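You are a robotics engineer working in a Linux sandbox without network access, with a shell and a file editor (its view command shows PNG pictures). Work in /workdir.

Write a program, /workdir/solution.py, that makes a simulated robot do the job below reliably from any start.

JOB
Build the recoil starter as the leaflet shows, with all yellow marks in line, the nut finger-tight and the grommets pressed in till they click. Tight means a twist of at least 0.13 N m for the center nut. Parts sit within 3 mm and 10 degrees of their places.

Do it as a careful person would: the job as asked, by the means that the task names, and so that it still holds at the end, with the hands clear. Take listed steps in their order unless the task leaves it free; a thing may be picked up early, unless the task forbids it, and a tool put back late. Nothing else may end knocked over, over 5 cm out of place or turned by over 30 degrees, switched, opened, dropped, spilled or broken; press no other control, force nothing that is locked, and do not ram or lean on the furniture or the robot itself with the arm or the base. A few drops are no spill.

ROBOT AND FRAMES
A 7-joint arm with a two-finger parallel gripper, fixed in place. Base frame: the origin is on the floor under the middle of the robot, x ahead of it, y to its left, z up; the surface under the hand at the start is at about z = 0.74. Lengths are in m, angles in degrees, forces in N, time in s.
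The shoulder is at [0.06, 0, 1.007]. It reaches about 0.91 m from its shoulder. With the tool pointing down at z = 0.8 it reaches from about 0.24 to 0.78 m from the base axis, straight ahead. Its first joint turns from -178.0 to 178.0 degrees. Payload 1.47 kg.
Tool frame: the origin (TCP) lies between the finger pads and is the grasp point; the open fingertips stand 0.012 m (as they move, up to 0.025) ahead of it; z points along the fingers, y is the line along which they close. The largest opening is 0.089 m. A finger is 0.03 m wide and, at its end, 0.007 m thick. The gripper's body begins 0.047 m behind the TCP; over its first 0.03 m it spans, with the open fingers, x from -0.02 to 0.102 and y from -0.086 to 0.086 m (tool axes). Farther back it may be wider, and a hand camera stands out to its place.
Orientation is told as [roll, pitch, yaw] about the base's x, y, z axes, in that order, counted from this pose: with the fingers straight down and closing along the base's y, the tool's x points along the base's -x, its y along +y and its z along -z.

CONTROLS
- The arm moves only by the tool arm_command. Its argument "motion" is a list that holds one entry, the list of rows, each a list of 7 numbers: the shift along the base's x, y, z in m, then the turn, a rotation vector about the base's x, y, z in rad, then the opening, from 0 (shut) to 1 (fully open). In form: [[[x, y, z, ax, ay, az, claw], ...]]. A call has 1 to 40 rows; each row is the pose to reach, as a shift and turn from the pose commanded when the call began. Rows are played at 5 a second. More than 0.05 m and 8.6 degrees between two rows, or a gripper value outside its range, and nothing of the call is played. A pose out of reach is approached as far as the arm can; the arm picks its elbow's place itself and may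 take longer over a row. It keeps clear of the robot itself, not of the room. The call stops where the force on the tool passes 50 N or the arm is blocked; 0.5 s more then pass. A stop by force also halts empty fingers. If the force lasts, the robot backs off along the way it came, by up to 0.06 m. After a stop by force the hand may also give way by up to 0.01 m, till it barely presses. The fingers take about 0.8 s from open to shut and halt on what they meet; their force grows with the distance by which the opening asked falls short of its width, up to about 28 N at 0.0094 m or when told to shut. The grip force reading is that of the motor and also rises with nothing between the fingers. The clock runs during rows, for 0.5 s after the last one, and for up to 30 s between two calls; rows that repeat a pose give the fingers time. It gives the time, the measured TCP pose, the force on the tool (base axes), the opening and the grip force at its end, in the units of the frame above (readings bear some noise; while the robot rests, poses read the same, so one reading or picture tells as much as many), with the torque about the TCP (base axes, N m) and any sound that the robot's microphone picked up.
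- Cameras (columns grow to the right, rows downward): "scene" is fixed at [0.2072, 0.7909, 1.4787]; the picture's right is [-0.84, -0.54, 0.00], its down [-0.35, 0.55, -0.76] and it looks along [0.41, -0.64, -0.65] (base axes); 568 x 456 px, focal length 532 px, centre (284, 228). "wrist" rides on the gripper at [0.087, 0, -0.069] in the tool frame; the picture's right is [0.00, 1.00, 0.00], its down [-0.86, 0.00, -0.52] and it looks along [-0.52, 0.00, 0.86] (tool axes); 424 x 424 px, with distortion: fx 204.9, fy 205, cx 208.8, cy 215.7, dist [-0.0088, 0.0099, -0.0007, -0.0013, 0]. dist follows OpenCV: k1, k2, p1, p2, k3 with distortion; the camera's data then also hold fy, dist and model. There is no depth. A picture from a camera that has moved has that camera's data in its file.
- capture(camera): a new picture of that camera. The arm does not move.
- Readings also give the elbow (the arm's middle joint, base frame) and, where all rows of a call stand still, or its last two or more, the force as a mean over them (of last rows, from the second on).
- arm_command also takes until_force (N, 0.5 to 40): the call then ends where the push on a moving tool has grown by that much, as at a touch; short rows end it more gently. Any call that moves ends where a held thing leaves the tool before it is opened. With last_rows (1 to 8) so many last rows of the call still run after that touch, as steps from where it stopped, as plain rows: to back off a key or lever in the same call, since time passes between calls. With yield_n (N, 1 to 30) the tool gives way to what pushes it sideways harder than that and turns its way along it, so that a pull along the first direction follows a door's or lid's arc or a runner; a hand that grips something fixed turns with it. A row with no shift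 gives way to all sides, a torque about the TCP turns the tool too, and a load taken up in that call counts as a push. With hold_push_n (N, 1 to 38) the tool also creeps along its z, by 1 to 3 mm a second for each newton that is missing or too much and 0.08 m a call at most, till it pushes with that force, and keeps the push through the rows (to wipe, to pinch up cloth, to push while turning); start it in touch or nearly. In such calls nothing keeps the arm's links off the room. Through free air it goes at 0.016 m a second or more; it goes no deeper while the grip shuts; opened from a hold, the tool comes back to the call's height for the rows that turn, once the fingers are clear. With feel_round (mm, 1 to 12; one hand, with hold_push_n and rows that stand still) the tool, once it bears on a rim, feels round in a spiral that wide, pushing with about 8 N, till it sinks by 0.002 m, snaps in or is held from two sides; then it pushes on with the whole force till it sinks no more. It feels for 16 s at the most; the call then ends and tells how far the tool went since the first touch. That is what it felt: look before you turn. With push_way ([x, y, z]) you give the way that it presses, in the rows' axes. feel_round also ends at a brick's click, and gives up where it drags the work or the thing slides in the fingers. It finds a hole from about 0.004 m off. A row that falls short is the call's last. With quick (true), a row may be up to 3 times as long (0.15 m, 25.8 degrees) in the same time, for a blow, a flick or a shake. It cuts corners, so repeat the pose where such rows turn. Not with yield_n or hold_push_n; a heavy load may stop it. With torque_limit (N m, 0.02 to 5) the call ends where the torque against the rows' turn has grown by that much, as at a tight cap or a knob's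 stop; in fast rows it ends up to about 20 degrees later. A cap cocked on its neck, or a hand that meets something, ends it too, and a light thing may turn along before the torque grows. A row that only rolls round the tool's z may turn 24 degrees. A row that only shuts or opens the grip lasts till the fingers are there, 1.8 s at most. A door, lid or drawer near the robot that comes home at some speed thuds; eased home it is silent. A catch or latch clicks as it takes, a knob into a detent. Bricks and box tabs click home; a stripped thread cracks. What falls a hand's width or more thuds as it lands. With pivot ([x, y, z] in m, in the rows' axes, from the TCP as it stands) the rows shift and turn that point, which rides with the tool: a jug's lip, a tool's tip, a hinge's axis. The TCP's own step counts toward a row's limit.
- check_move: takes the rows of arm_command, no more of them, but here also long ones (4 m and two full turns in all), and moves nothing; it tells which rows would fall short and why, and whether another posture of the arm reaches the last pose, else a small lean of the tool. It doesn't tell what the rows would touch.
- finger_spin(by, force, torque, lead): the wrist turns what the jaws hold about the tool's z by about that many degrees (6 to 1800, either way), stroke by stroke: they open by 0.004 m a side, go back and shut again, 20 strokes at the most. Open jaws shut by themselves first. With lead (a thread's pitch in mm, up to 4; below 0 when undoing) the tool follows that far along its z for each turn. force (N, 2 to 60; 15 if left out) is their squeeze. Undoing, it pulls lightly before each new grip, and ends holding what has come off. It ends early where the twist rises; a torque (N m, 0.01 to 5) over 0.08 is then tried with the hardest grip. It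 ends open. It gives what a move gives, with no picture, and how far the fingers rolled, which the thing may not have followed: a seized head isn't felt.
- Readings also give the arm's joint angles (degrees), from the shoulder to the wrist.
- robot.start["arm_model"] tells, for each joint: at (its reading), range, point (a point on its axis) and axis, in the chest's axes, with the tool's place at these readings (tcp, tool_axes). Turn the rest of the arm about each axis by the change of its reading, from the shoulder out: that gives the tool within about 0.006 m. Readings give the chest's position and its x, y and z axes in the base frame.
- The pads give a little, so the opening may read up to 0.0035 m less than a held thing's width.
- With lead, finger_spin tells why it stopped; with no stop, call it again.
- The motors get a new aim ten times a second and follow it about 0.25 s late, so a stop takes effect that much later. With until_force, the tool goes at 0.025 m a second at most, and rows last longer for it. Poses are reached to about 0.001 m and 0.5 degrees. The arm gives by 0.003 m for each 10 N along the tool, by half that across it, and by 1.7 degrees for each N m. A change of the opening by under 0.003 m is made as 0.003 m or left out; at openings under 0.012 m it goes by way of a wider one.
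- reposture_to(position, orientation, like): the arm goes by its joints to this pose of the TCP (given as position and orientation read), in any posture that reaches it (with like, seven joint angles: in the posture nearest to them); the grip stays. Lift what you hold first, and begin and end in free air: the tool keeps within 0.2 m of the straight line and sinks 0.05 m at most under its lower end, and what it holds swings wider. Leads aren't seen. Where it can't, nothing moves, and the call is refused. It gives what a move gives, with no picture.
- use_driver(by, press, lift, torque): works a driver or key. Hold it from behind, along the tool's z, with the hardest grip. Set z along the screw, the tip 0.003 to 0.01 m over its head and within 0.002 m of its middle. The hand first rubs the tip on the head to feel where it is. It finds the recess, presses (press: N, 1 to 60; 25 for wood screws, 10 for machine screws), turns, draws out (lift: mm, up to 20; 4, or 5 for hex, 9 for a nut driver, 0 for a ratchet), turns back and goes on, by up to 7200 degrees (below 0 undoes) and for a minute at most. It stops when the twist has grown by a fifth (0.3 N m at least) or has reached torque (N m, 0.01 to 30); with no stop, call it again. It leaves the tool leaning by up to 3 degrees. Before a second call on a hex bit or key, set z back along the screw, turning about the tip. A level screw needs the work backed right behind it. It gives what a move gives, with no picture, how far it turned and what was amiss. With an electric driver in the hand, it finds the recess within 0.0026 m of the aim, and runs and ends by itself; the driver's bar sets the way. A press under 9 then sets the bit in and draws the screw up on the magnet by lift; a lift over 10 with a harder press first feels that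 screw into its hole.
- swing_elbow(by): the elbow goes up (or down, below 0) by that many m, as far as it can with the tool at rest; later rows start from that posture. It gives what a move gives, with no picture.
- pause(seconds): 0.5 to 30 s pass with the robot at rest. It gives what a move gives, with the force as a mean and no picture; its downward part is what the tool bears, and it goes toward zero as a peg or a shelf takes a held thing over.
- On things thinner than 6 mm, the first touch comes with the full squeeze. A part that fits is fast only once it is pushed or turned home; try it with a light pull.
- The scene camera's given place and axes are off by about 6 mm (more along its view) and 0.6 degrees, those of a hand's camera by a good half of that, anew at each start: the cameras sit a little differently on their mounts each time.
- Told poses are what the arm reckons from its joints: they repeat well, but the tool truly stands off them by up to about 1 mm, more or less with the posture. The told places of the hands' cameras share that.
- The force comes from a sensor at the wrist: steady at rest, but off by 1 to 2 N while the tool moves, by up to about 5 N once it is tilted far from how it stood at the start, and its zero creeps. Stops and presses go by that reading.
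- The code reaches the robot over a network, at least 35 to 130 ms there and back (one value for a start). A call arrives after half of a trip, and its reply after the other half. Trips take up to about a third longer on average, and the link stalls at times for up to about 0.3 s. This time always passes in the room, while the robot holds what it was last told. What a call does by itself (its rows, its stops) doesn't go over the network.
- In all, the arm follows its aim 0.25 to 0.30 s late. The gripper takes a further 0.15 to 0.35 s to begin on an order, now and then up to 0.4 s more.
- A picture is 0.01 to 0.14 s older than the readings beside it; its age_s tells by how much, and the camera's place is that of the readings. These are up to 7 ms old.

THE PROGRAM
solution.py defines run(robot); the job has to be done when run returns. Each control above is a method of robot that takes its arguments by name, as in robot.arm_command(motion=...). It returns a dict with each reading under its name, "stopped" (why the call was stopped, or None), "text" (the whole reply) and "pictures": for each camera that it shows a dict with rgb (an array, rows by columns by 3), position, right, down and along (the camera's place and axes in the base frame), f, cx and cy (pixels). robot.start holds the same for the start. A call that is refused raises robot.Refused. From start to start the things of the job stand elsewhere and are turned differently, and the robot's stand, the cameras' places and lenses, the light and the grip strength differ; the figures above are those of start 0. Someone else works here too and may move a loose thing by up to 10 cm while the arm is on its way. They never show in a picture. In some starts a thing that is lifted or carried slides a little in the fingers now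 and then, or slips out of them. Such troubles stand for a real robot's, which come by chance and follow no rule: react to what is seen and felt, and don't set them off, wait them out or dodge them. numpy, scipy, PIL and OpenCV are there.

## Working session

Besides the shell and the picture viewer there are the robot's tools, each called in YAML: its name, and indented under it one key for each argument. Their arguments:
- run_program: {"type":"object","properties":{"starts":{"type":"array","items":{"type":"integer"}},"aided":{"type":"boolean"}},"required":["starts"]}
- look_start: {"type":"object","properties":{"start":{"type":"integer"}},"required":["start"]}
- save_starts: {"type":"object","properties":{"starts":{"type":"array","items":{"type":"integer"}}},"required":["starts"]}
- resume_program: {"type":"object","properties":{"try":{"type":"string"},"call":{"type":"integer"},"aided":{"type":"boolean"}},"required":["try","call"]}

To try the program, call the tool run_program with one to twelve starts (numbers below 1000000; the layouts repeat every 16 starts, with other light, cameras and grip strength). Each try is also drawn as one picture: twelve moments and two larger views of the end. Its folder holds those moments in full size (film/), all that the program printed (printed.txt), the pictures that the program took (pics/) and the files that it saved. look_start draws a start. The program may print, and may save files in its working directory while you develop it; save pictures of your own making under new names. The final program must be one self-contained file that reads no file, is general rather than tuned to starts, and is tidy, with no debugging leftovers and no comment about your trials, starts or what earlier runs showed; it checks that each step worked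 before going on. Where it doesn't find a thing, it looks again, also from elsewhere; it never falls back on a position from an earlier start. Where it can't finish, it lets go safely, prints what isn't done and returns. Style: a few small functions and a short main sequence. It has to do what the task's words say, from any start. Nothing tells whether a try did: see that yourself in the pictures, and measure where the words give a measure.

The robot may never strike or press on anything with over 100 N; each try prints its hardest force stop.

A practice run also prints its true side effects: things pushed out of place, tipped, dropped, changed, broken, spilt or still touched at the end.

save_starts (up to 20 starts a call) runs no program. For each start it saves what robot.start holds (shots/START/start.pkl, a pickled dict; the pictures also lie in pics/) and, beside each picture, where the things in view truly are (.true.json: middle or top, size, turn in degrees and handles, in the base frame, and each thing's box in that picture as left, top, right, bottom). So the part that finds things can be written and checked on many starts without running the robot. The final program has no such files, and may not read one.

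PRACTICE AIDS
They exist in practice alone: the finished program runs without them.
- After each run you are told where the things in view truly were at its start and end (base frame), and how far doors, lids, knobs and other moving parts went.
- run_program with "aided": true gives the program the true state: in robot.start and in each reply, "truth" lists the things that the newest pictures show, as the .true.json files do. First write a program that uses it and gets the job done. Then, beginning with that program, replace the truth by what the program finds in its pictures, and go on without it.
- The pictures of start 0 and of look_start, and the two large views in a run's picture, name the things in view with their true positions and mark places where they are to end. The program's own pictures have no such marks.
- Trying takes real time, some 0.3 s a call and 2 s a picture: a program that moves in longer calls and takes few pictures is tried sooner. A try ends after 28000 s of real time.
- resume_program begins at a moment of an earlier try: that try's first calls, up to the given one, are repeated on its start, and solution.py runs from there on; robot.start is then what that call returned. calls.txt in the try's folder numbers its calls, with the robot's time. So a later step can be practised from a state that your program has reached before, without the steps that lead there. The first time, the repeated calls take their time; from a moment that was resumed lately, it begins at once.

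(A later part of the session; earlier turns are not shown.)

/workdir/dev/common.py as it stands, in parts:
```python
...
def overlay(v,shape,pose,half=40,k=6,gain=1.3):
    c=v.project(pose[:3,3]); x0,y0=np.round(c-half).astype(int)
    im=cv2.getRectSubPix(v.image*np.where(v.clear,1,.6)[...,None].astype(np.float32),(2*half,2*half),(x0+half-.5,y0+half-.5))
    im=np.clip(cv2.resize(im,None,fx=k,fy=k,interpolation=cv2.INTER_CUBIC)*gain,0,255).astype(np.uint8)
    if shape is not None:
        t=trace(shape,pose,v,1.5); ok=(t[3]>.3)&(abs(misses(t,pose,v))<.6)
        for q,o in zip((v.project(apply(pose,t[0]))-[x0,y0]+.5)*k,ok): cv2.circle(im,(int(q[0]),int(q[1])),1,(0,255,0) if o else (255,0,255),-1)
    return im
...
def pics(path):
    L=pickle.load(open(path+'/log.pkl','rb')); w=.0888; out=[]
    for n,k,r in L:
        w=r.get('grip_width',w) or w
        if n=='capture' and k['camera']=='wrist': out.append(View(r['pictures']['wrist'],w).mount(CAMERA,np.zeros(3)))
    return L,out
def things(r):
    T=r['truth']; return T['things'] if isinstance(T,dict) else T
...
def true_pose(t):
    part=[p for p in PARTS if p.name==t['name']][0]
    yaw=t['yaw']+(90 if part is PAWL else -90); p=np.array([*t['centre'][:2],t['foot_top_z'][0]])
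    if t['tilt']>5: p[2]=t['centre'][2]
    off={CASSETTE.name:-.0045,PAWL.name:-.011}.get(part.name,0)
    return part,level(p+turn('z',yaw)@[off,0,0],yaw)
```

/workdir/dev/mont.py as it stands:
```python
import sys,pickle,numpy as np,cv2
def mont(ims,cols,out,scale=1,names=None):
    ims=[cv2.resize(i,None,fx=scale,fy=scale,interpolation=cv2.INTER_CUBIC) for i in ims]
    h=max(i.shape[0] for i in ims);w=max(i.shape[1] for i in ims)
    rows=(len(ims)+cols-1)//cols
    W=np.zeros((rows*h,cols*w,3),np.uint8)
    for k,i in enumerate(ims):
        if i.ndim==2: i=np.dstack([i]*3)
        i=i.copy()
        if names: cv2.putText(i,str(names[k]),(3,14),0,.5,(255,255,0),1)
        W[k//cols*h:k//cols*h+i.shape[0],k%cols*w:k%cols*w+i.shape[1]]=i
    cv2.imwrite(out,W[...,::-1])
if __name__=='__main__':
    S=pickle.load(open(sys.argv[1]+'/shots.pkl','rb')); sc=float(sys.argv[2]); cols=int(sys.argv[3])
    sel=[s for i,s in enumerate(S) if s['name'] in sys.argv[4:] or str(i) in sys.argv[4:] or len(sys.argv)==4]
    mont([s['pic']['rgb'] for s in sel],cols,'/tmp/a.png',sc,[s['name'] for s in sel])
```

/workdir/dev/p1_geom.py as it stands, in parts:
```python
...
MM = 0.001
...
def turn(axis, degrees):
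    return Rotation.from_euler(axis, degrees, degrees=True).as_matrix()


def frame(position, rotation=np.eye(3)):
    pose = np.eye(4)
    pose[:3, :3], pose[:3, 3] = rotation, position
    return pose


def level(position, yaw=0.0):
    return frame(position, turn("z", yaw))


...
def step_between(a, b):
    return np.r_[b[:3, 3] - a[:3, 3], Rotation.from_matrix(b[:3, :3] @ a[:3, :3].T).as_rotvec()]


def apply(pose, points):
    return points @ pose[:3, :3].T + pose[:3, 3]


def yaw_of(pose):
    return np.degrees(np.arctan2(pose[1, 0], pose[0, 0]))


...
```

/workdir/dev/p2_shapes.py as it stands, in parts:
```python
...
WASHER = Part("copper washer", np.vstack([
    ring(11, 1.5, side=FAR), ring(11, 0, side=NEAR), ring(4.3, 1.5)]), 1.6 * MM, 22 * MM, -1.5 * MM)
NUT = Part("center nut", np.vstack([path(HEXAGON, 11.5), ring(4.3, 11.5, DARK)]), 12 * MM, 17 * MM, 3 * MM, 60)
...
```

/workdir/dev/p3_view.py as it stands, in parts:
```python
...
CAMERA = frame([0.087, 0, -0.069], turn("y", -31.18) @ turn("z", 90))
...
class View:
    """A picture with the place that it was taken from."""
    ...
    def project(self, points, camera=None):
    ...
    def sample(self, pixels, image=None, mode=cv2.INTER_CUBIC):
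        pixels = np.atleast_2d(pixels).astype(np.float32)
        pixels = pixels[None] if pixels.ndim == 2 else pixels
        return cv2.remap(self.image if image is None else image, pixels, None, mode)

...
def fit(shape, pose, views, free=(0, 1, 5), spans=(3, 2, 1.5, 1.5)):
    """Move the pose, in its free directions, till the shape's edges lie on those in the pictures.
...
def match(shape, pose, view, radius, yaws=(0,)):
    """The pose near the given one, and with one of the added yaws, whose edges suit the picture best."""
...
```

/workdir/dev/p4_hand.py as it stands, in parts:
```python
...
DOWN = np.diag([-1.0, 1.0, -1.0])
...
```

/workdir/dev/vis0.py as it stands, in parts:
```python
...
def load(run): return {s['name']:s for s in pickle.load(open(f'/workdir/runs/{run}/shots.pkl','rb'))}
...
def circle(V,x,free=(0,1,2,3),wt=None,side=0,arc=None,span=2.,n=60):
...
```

View /tmp/a.png

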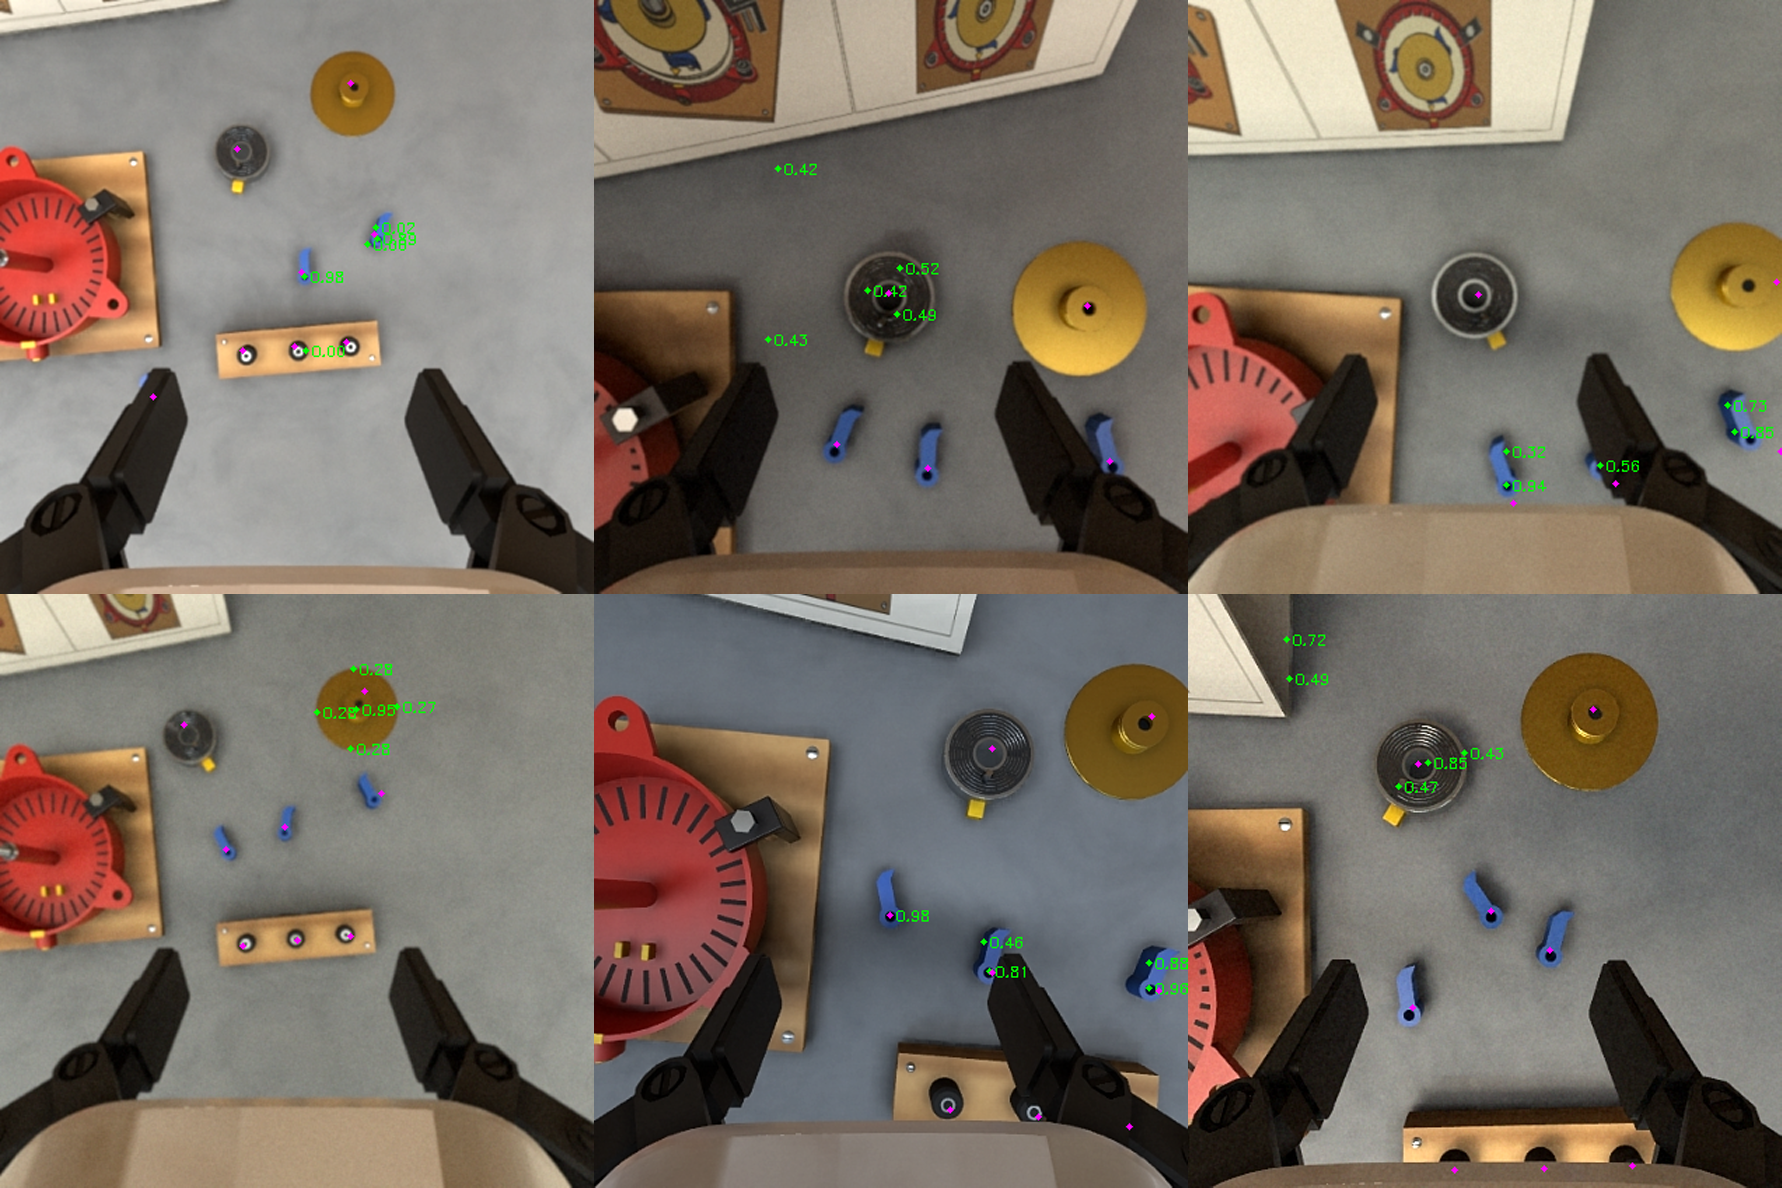

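```bash
cd /workdir; cat > /tmp/t5.py <<'E'
exec(open('/workdir/dev/common.py').read())
def show(s,r):
    p=r['pictures']['wrist']; tool=frame(r['position'],turn('xyz',r['orientation'])@DOWN)
    rel=np.linalg.inv(tool)@View(p).told
    print(s,p['rgb'].shape,{k:(np.round(v,3).tolist() if k!='model' else v) for k,v in p.items() if k not in('rgb','position','right','down','along','age_s')},(step_between(CAMERA,rel)*[1000,1000,1000,57.3,57.3,57.3]).round(1))
    p=r['pictures']['scene']; print('      scene',p['rgb'].shape,{k:(np.round(v,2).tolist() if k!='model' else v) for k,v in p.items() if k not in('rgb','right','down','along','age_s')})
for s in (19,21,22,25,26,28,29,31): show(s,pickle.load(open(f'runs/007_start{s}/log.pkl','rb'))[0][2])
for s in range(16): show(s,pickle.load(open(f'shots/{s}/start.pkl','rb')))
E
python3 /tmp/t5.py | grep -v scene;  python3 /tmp/t5.py | grep scene | head -12
```

```text
19 (424, 424, 3) {'f': 204.9, 'cx': 208.8, 'cy': 215.7, 'fy': 205.0, 'dist': [-0.009, 0.01, -0.001, -0.001, 0.0], 'model': 'radial'} [-1.5  0.1 -0.1  0.  -0.1  0. ]
21 (424, 424, 3) {'f': 204.9, 'cx': 208.8, 'cy': 215.7, 'fy': 205.0, 'dist': [-0.009, 0.01, -0.001, -0.001, 0.0], 'model': 'radial'} [-3.9  0.2  7.  -0.   0.1  0. ]
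22 (424, 424, 3) {'f': 204.9, 'cx': 208.8, 'cy': 215.7, 'fy': 205.0, 'dist': [-0.009, 0.01, -0.001, -0.001, 0.0], 'model': 'radial'} [-0.9  0.6 -0.2  0.   0.1  0. ]
25 (424, 424, 3) {'f': 204.9, 'cx': 208.8, 'cy': 215.7, 'fy': 205.0, 'dist': [-0.009, 0.01, -0.001, -0.001, 0.0], 'model': 'radial'} [-0.6 -1.  -0.1 -0.   0.1  0.1]
26 (424, 424, 3) {'f': 204.9, 'cx': 208.8, 'cy': 215.7, 'fy': 205.0, 'dist': [-0.009, 0.01, -0.001, -0.001, 0.0], 'model': 'radial'} [-1.1 -0.5  0.  -0.   0.  -0.1]
28 (424, 424, 3) {'f': 204.9, 'cx': 208.8, 'cy': 215.7, 'fy': 205.0, 'dist': [-0.009, 0.01, -0.001, -0.001, 0.0], 'model': 'radial'} [ 0.   0.1 -0.2 -0.1  0.  -0. ]
29 (424, 424, 3) {'f': 204.9, 'cx': 208.8, 'cy': 215.7, 'fy': 205.0, 'dist': [-0.009, 0.01, -0.001, -0.001, 0.0], 'model': 'radial'} [ 0.4  0.9 -0.  -0.  -0.1 -0. ]
31 (424, 424, 3) {'f': 204.9, 'cx': 208.8, 'cy': 215.7, 'fy': 205.0, 'dist': [-0.009, 0.01, -0.001, -0.001, 0.0], 'model': 'radial'} [-0.9  0.4 -0.   0.   0.1 -0.1]
0 (424, 424, 3) {'f': 204.9, 'cx': 208.8, 'cy': 215.7, 'fy': 205.0, 'dist': [-0.009, 0.01, -0.001, -0.001, 0.0], 'model': 'radial'} [-0.2  1.1 -0.1  0.   0.  -0. ]
1 (424, 424, 3) {'f': 204.9, 'cx': 208.8, 'cy': 215.7, 'fy': 205.0, 'dist': [-0.009, 0.01, -0.001, -0.001, 0.0], 'model': 'radial'} [-1.   1.1 -0.3  0.1  0.1 -0. ]
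2 (424, 424, 3) {'f': 204.9, 'cx': 208.8, 'cy': 215.7, 'fy': 205.0, 'dist': [-0.009, 0.01, -0.001, -0.001, 0.0], 'model': 'radial'} [ 0.3  0.8 -0.2  0.   0.  -0. ]
3 (424, 424, 3) {'f': 204.9, 'cx': 208.8, 'cy': 215.7, 'fy': 205.0, 'dist': [-0.009, 0.01, -0.001, -0.001, 0.0], 'model': 'radial'} [-1.   0.6 -0.3  0.1  0.   0.1]
4 (424, 424, 3) {'f': 204.9, 'cx': 208.8, 'cy': 215.7, 'fy': 205.0, 'dist': [-0.009, 0.01, -0.001, -0.001, 0.0], 'model': 'radial'} [-0.2 -0.8  0.  -0.1  0.1  0. ]
5 (424, 424, 3) {'f': 204.9, 'cx': 208.8, 'cy': 215.7, 'fy': 205.0, 'dist': [-0.009, 0.01, -0.001, -0.001, 0.0], 'model': 'radial'} [-0.7 -0.6  0.1 -0.1  0.1 -0.1]
6 (424, 424, 3) {'f': 204.9, 'cx': 208.8, 'cy': 215.7, 'fy': 205.0, 'dist': [-0.009, 0.01, -0.001, -0.001, 0.0], 'model': 'radial'} [-1.5 -0.1 -0.1 -0.   0.  -0. ]
7 (424, 424, 3) {'f': 204.9, 'cx': 208.8, 'cy': 215.7, 'fy': 205.0, 'dist': [-0.009, 0.01, -0.001, -0.001, 0.0], 'model': 'radial'} [-1.  -1.4 -0.3 -0.1  0.  -0.2]
8 (424, 424, 3) {'f': 204.9, 'cx': 208.8, 'cy': 215.7, 'fy': 205.0, 'dist': [-0.009, 0.01, -0.001, -0.001, 0.0], 'model': 'radial'} [-0.4 -0.6 -0.1 -0.   0.   0.1]
9 (424, 424, 3) {'f': 204.9, 'cx': 208.8, 'cy': 215.7, 'fy': 205.0, 'dist': [-0.009, 0.01, -0.001, -0.001, 0.0], 'model': 'radial'} [-0.3  1.2  0.   0.   0.1  0.1]
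10 (424, 424, 3) {'f': 204.9, 'cx': 208.8, 'cy': 215.7, 'fy': 205.0, 'dist': [-0.009, 0.01, -0.001, -0.001, 0.0], 'model': 'radial'} [-0.7 -1.1 -0.1 -0.   0.   0. ]
11 (424, 424, 3) {'f': 204.9, 'cx': 208.8, 'cy': 215.7, 'fy': 205.0, 'dist': [-0.009, 0.01, -0.001, -0.001, 0.0], 'model': 'radial'} [ 0.5  0.   1.   0.   0.  -0. ]
12 (424, 424, 3) {'f': 204.9, 'cx': 208.8, 'cy': 215.7, 'fy': 205.0, 'dist': [-0.009, 0.01, -0.001, -0.001, 0.0], 'model': 'radial'} [-0.2  0.7 -0.1 -0.   0.1 -0.1]
13 (424, 424, 3) {'f': 204.9, 'cx': 208.8, 'cy': 215.7, 'fy': 205.0, 'dist': [-0.009, 0.01, -0.001, -0.001, 0.0], 'model': 'radial'} [-1.6  0.1 -0.2  0.1  0.1 -0.1]
14 (424, 424, 3) {'f': 204.9, 'cx': 208.8, 'cy': 215.7, 'fy': 205.0, 'dist': [-0.009, 0.01, -0.001, -0.001, 0.0], 'model': 'radial'} [ 0.2  1.4  0.1 -0.1  0.2  0.1]
15 (424, 424, 3) {'f': 204.9, 'cx': 208.8, 'cy': 215.7, 'fy': 205.0, 'dist': [-0.009, 0.01, -0.001, -0.001, 0.0], 'model': 'radial'} [-0.1  1.   0.  -0.1  0.  -0. ]
      scene (456, 568, 3) {'position': [0.46, 0.85, 1.47], 'f': 498.0, 'cx': 284.0, 'cy': 228.0}
      scene (456, 568, 3) {'position': [0.21, -0.29, 1.59], 'f': 625.5, 'cx': 284.0, 'cy': 228.0}
      scene (456, 568, 3) {'position': [0.39, 0.69, 1.6], 'f': 475.5, 'cx': 284.0, 'cy': 228.0}
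      scene (456, 568, 3) {'position': [0.2, -0.47, 1.42], 'f': 614.2, 'cx': 284.0, 'cy': 228.0}
      scene (456, 568, 3) {'position': [0.28, 0.84, 1.47], 'f': 545.4, 'cx': 284.0, 'cy': 228.0}
      scene (456, 568, 3) {'position': [0.6, -0.62, 1.36], 'f': 523.7, 'cx': 284.0, 'cy': 228.0}
      scene (456, 568, 3) {'position': [0.19, 0.8, 1.46], 'f': 552.8, 'cx': 284.0, 'cy': 228.0}
      scene (456, 568, 3) {'position': [0.21, 1.13, 1.6], 'f': 626.4, 'cx': 284.0, 'cy': 228.0}
      scene (456, 568, 3) {'position': [0.21, 0.79, 1.48], 'f': 531.6, 'cx': 284.0, 'cy': 228.0}
      scene (456, 568, 3) {'position': [0.08, 0.64, 1.44], 'f': 529.7, 'cx': 284.0, 'cy': 228.0}
      scene (456, 568, 3) {'position': [0.35, 0.74, 1.52], 'f': 478.7, 'cx': 284.0, 'cy': 228.0}
      scene (456, 568, 3) {'position': [0.41, 0.93, 1.34], 'f': 537.4, 'cx': 284.0, 'cy': 228.0}
```

```bash
cd /workdir; cat > /tmp/t6.py <<'E'
exec(open('/workdir/dev/common.py').read())
for run in ['006_start0']+[f'007_start{s}' for s in (19,21,22,25,26,28,29,31)]:
    L=pickle.load(open(f'runs/{run}/log.pkl','rb')); A=[];B=[];Rr=[]
    for n,k,r in L:
        if r.get('position') is not None: tool=frame(r['position'],turn('xyz',r['orientation'])@DOWN)
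        if n in('capture','start'):
            told=View(r['pictures']['wrist']).told
            t2=told@np.linalg.inv(CAMERA); d=step_between(tool,t2)
            A.append(np.c_[np.eye(3),t2[:3,:3]]); B.append(d[:3]*1000); Rr.append(np.degrees(d[3:]))
    A=np.vstack(A);B=np.concatenate(B); x=np.linalg.lstsq(A,B,rcond=None)[0]
    print(run,len(Rr),'base',x[:3].round(2),'tool',x[3:].round(2),'res',(B-A@x).reshape(-1,3).std(0).round(2),abs(B-A@x).max().round(2),'rot',np.mean(Rr,0).round(2),np.std(Rr,0).round(2), L[0][2]['chest position'], L[0][2]['chest axes'][0])
print([k for k in L[2][2]]); print(L[2][2]['text'])
E
python3 /tmp/t6.py
```

```text
006_start0 85 base [ 0.12  1.03 -0.12] tool [-0.24 -0.01 -0.22] res [0.16 0.14 0.16] 0.49 rot [ 0.   -0.04 -0.01] [0.04 0.04 0.03] [0.0, 0.0, 1.0071] [1.0, -0.0004, 0.0]
007_start19 11 base [ 1.45 -0.04 -0.69] tool [-0.15 -0.04 -0.85] res [0.12 0.19 0.16] 0.34 rot [-0.04 -0.11 -0.03] [0.02 0.03 0.04] [0.0001, -0.0001, 1.0071] [1.0, -0.0004, 0.0]
007_start21 11 base [-0.74  0.4  -0.62] tool [-4.6  -0.08  6.56] res [0.13 0.16 0.16] 0.35 rot [ 0.04 -0.02  0.  ] [0.04 0.03 0.03] [-0.0, 0.0, 1.0069] [1.0, 0.0, 0.0]
007_start22 11 base [0.4  0.58 0.41] tool [-0.4   0.04  0.21] res [0.15 0.17 0.16] 0.3 rot [-0.01  0.   -0.03] [0.04 0.03 0.03] [0.0001, -0.0, 1.0071] [1.0, -0.0004, 0.0]
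007_start25 11 base [-0.22 -1.04  1.49] tool [-0.62 -0.02  1.31] res [0.14 0.18 0.16] 0.33 rot [-0.    0.02 -0.12] [0.04 0.04 0.05] [0.0001, -0.0, 1.0071] [1.0, -0.0004, 0.0]
007_start26 11 base [ 0.29 -0.48  0.95] tool [-0.66  0.21  0.78] res [0.17 0.08 0.16] 0.38 rot [ 0.04 -0.02  0.08] [0.02 0.04 0.04] [-0.0001, -0.0002, 1.007] [1.0, -0.0004, 0.0]
007_start28 11 base [-0.72  0.5   0.79] tool [-0.64 -0.07  0.64] res [0.21 0.2  0.23] 0.46 rot [ 0.04 -0.05 -0.01] [0.03 0.04 0.02] [0.0001, 0.0, 1.0073] [1.0, -0.0004, 0.0]
007_start29 11 base [-0.51  1.1  -0.24] tool [-0.27 -0.02 -0.3 ] res [0.12 0.18 0.1 ] 0.29 rot [ 0.03 -0.17  0.02] [0.02 0.04 0.04] [-0.0001, 0.0001, 1.0071] [1.0, -0.0004, 0.0]
007_start31 11 base [ 0.64  0.57 -0.67] tool [-0.07 -0.01 -0.78] res [0.18 0.13 0.18] 0.46 rot [-0.04 -0.02  0.  ] [0.04 0.03 0.03] [-0.0, -0.0, 1.0071] [1.0, -0.0004, 0.0]
['stopped', 'text', 'taken', 'truth', 'pictures']
taken
```

```bash
cd /workdir; df -h . | tail -1; du -sh runs/*; ls runs/006_start0 runs/006_start0/pics | head -20; cat > /tmp/t7.py <<'E'
exec(open('/workdir/dev/common.py').read())
ims=[]
for s in (19,22,28,31):
    L,V=pics(f'runs/007_start{s}')
    for k in (8,9):
        ims.append(overlay(V[k],None,level([.555,.425,.75]),75,3))
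mont(ims,4,'/tmp/a.png')
E
python3 /tmp/t7.py
```

```text
/dev/vda        252G  1.7G   80G   3% /
20M	runs/002_start0
20M	runs/003_start0
52M	runs/004_start0
7.1M	runs/005_start1
67M	runs/006_start0
13M	runs/007_start19
13M	runs/007_start21
14M	runs/007_start22
13M	runs/007_start25
13M	runs/007_start26
14M	runs/007_start28
13M	runs/007_start29
14M	runs/007_start31
runs/006_start0:
calls.txt
film
film.png
log.pkl
pics
printed.txt
solution.py

runs/006_start0/pics:
000_scene.json
000_scene.png
000_wrist.json
000_wrist.png
002_wrist.json
002_wrist.png
005_wrist.json
005_wrist.png
007_wrist.json
007_wrist.png
```

View /tmp/a.png

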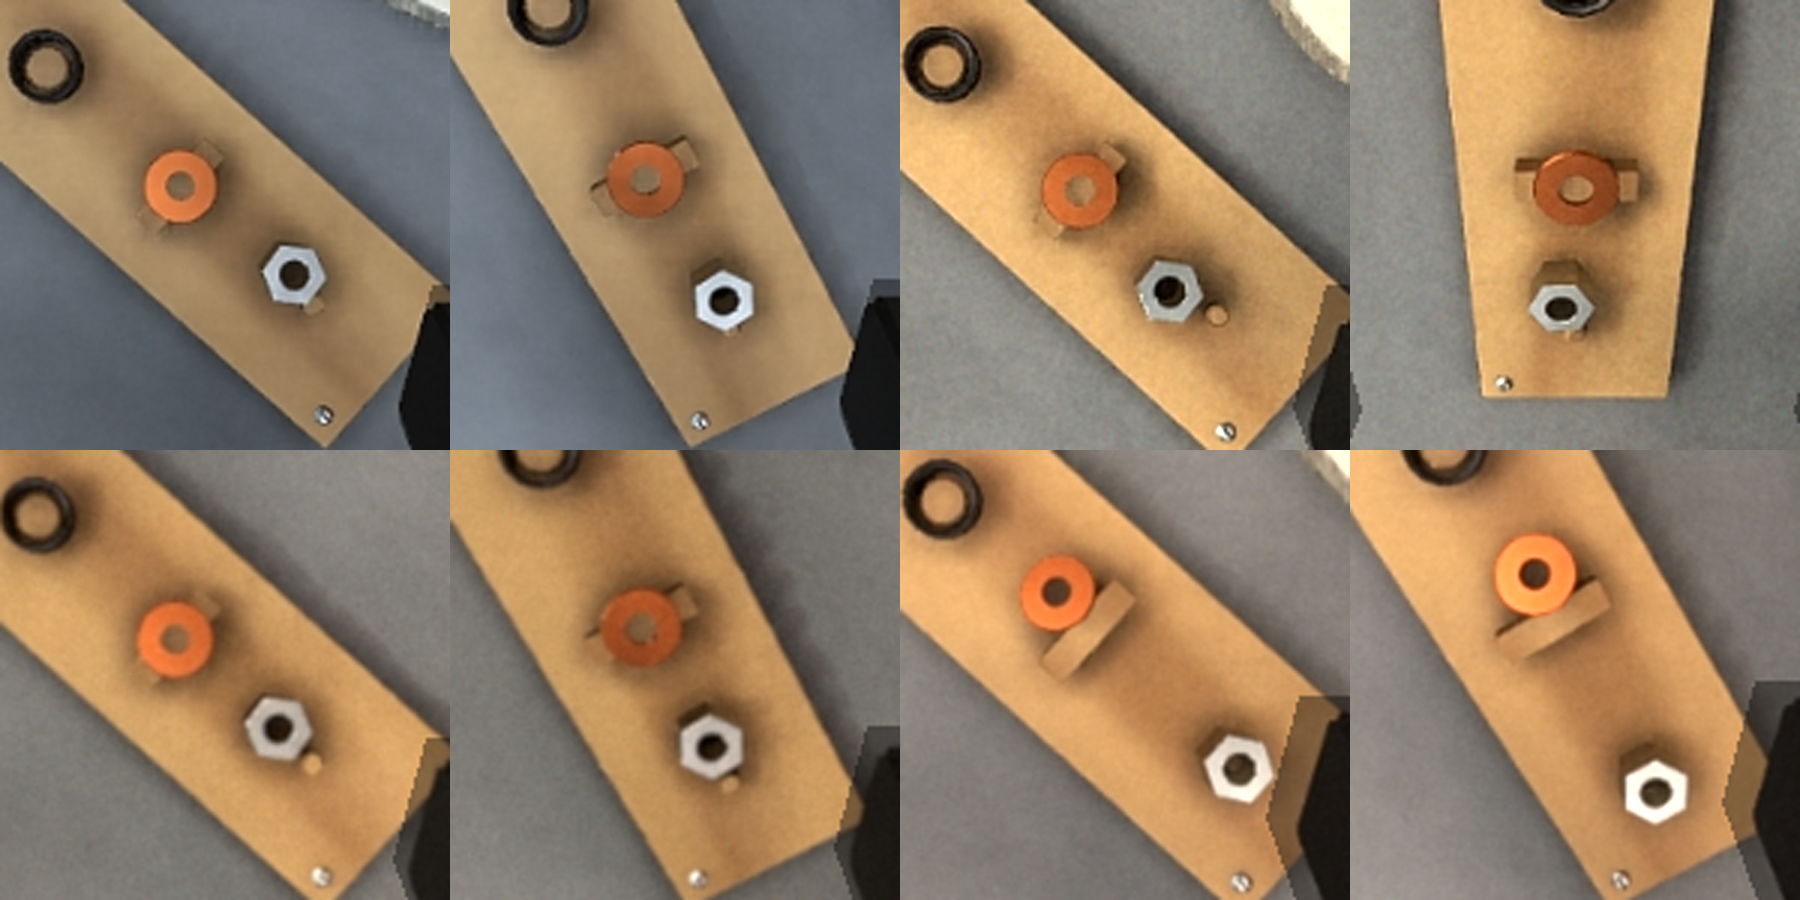

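```bash
cd /workdir; cat > /tmp/t7.py <<'E'
exec(open('/workdir/dev/common.py').read())
ims=[]
for s in (22,26,28,29):
    L,V=pics(f'runs/007_start{s}')
    print(s,[t['centre'] for t in things(L[0][2]) if t['name']=='center nut'])
    for k in (0,6,7,8,9):
        v=V[k]; im=overlay(v,None,level([.555,.40,.755]),22,8)
        c=v.project(np.array([.555,.4,.755])); x0=np.round(c-22)
        for z in (0,4,8,12):
            q=(v.project(np.array([.555,.39,.748+z*MM]))-x0+.5)*8; cv2.circle(im,q.astype(int),2,(0,0,255) if z else (0,255,0),-1)
        ims.append(im)
mont(ims,5,'/tmp/a.png')
E
python3 /tmp/t7.py
```

```text
22 [[0.551, 0.407, 0.754]]
26 [[0.552, 0.404, 0.754]]
28 [[0.556, 0.406, 0.754]]
29 [[0.555, 0.39, 0.754]]
```

View /tmp/a.png

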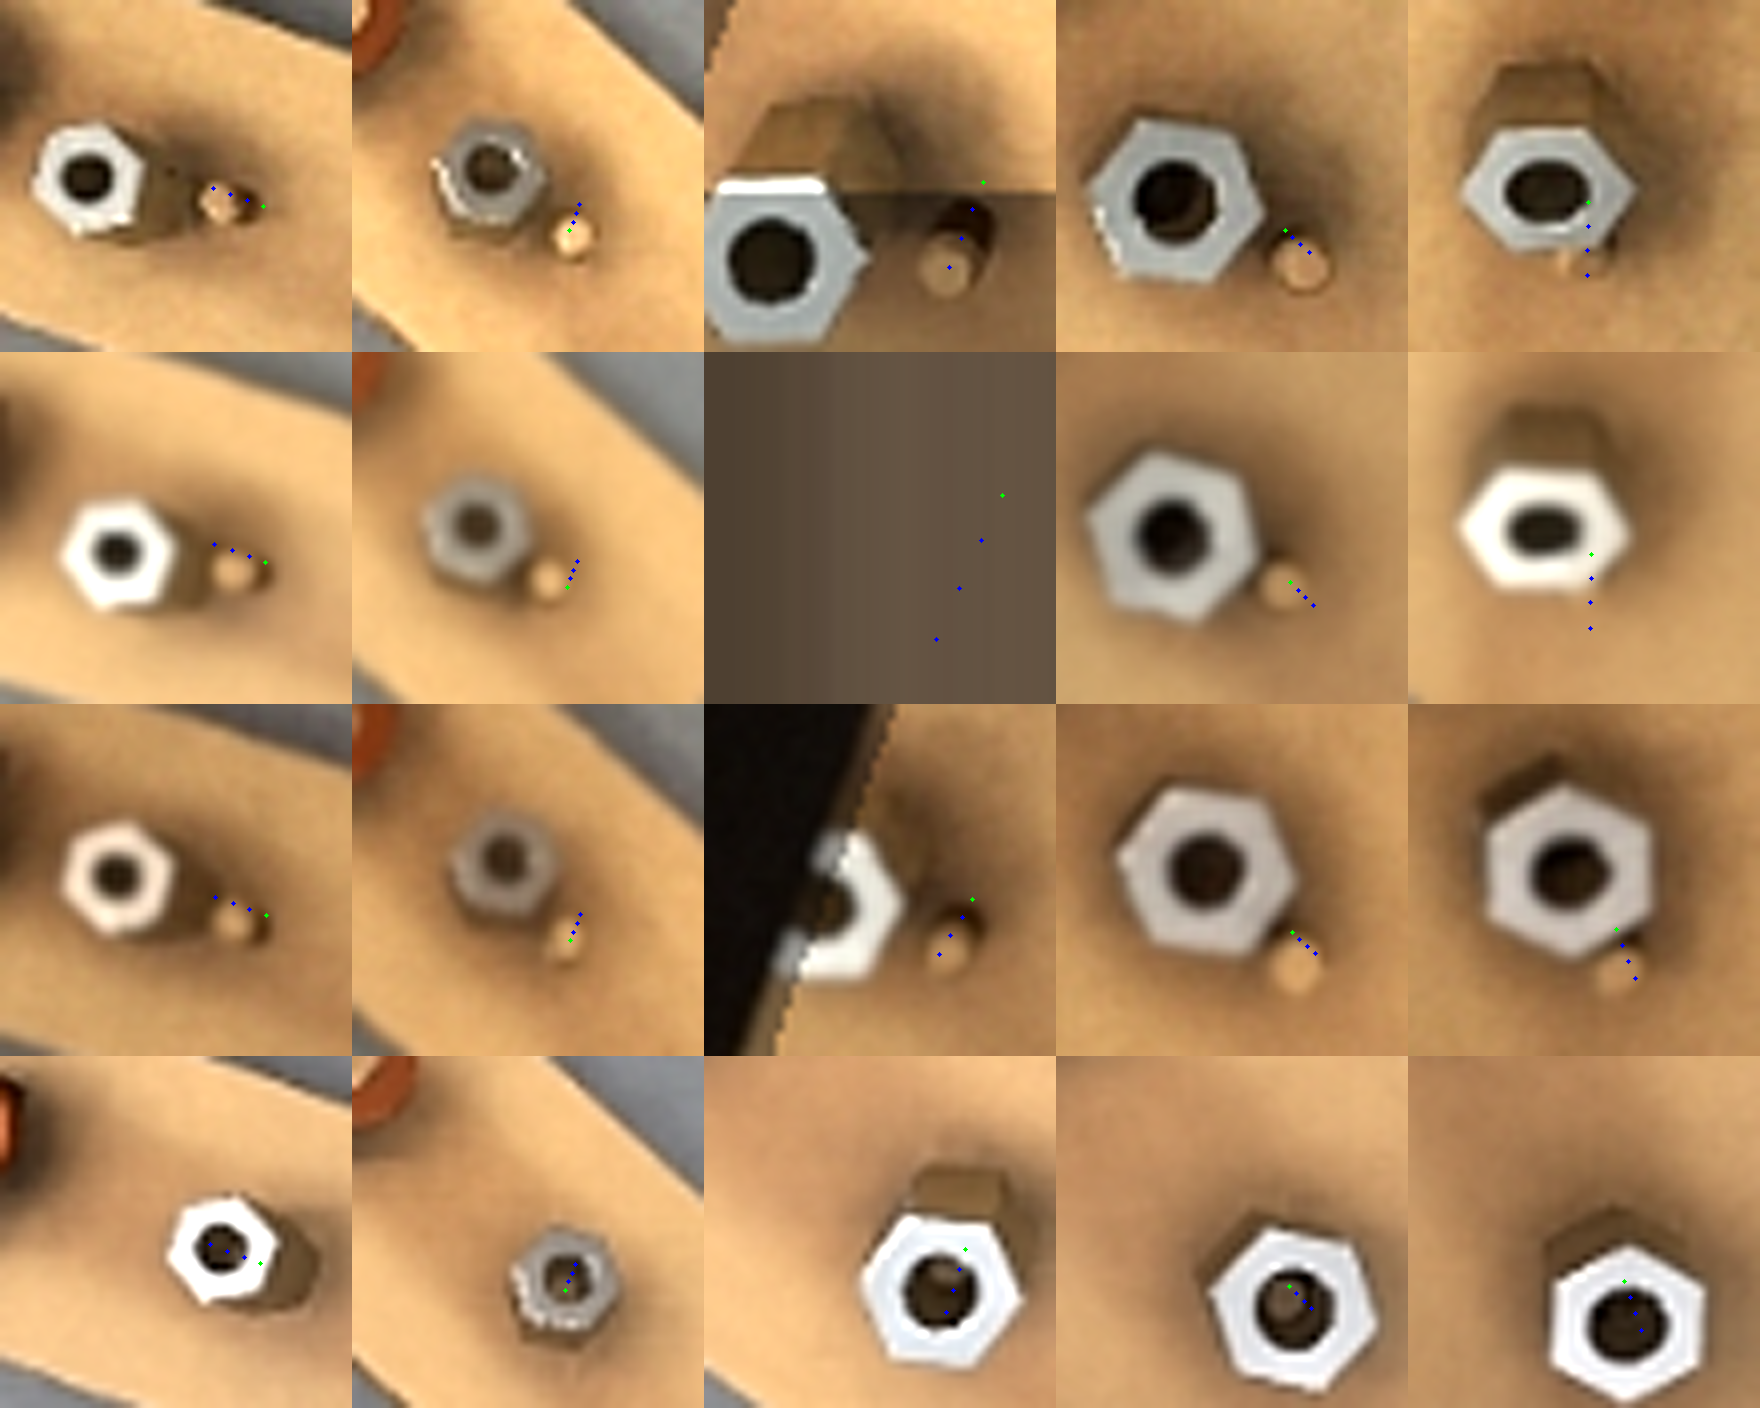

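```bash
cd /workdir; cat > /tmp/t8.py <<'E'
exec(open('/workdir/dev/common.py').read())
def clutter(part,pose,view,yaw):
    grey=cv2.GaussianBlur(np.log(view.image.mean(axis=2)+8),(0,0),.8)
    edges=np.hypot(cv2.Sobel(grey,-1,1,0),cv2.Sobel(grey,-1,0,1))/8
    pts=np.array([(x*MM,s*(part.width/2+y*MM),part.tips) for x in range(-15,16) for y in range(2,13) for s in(1,-1)])
    pts=pts[np.hypot(pts[:,0],pts[:,1])>part.width/2+(3.5 if part is NUT else 2)*MM]
    px=view.project(apply(level(pose[:3,3],yaw),pts))
    return np.sqrt(np.mean(view.sample(px,edges)**2))
for s in (19,21,22,25,26,28,29,31):
    L,V=pics(f'runs/007_start{s}'); v=V[8]
    for t in things(L[0][2]):
        part,P=true_pose(t)
        if part not in (WASHER,NUT) if 0 else part.name not in(WASHER.name,NUT.name): continue
        p,q=fit(part.shape,match(part.shape,P,v,.012,np.arange(-30,31,10) if part is NUT else (0,)),[v],(0,1,2,5) if part is NUT else (0,1,2))
        print(s,part.name,t['centre'][:2],round(q,2),round(yaw_of(p)%60),[int(1000*clutter(part,p,v,y)) for y in range(0,180,15)])
E
python3 /tmp/t8.py
```

```text
19 copper washer [0.555, 0.445] 0.98 0 [27, 29, 32, 35, 36, 37, 37, 35, 32, 29, 27, 27]
19 center nut [0.558, 0.402] 1.0 4 [35, 32, 31, 30, 30, 30, 30, 30, 31, 32, 32, 32]
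21 copper washer [0.555, 0.445] 1.0 0 [25, 28, 31, 35, 36, 37, 37, 35, 32, 29, 27, 25]
21 center nut [0.555, 0.39] 1.0 0 [34, 33, 31, 30, 29, 28, 28, 27, 29, 30, 31, 33]
22 copper washer [0.555, 0.445] 0.87 0 [35, 42, 48, 56, 60, 60, 59, 52, 45, 38, 33, 32]
22 center nut [0.551, 0.407] 1.0 3 [69, 70, 70, 70, 64, 45, 36, 32, 31, 34, 57, 66]
25 copper washer [0.554, 0.448] 1.0 2 [24, 26, 28, 30, 31, 31, 31, 30, 29, 28, 26, 25]
25 center nut [0.557, 0.408] 1.0 1 [54, 54, 51, 45, 32, 30, 30, 29, 35, 50, 53, 53]
26 copper washer [0.557, 0.445] 0.95 0 [27, 30, 34, 36, 37, 40, 40, 38, 36, 33, 29, 27]
26 center nut [0.552, 0.404] 1.0 57 [47, 47, 47, 47, 43, 35, 30, 27, 28, 29, 34, 43]
28 copper washer [0.555, 0.445] 1.0 0 [29, 33, 35, 38, 39, 40, 40, 38, 36, 33, 31, 30]
28 center nut [0.556, 0.406] 0.98 3 [57, 57, 57, 50, 39, 35, 34, 33, 34, 45, 54, 56]
29 copper washer [0.559, 0.443] 1.0 56 [27, 29, 31, 34, 42, 45, 48, 48, 48, 40, 32, 27]
29 center nut [0.555, 0.39] 0.96 58 [37, 34, 33, 32, 30, 29, 29, 28, 31, 32, 33, 36]
31 copper washer [0.558, 0.458] 0.78 56 [59, 61, 63, 57, 50, 42, 38, 39, 51, 58, 61, 61]
31 center nut [0.555, 0.39] 1.0 0 [66, 47, 41, 49, 55, 46, 28, 28, 35, 39, 50, 64]
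```

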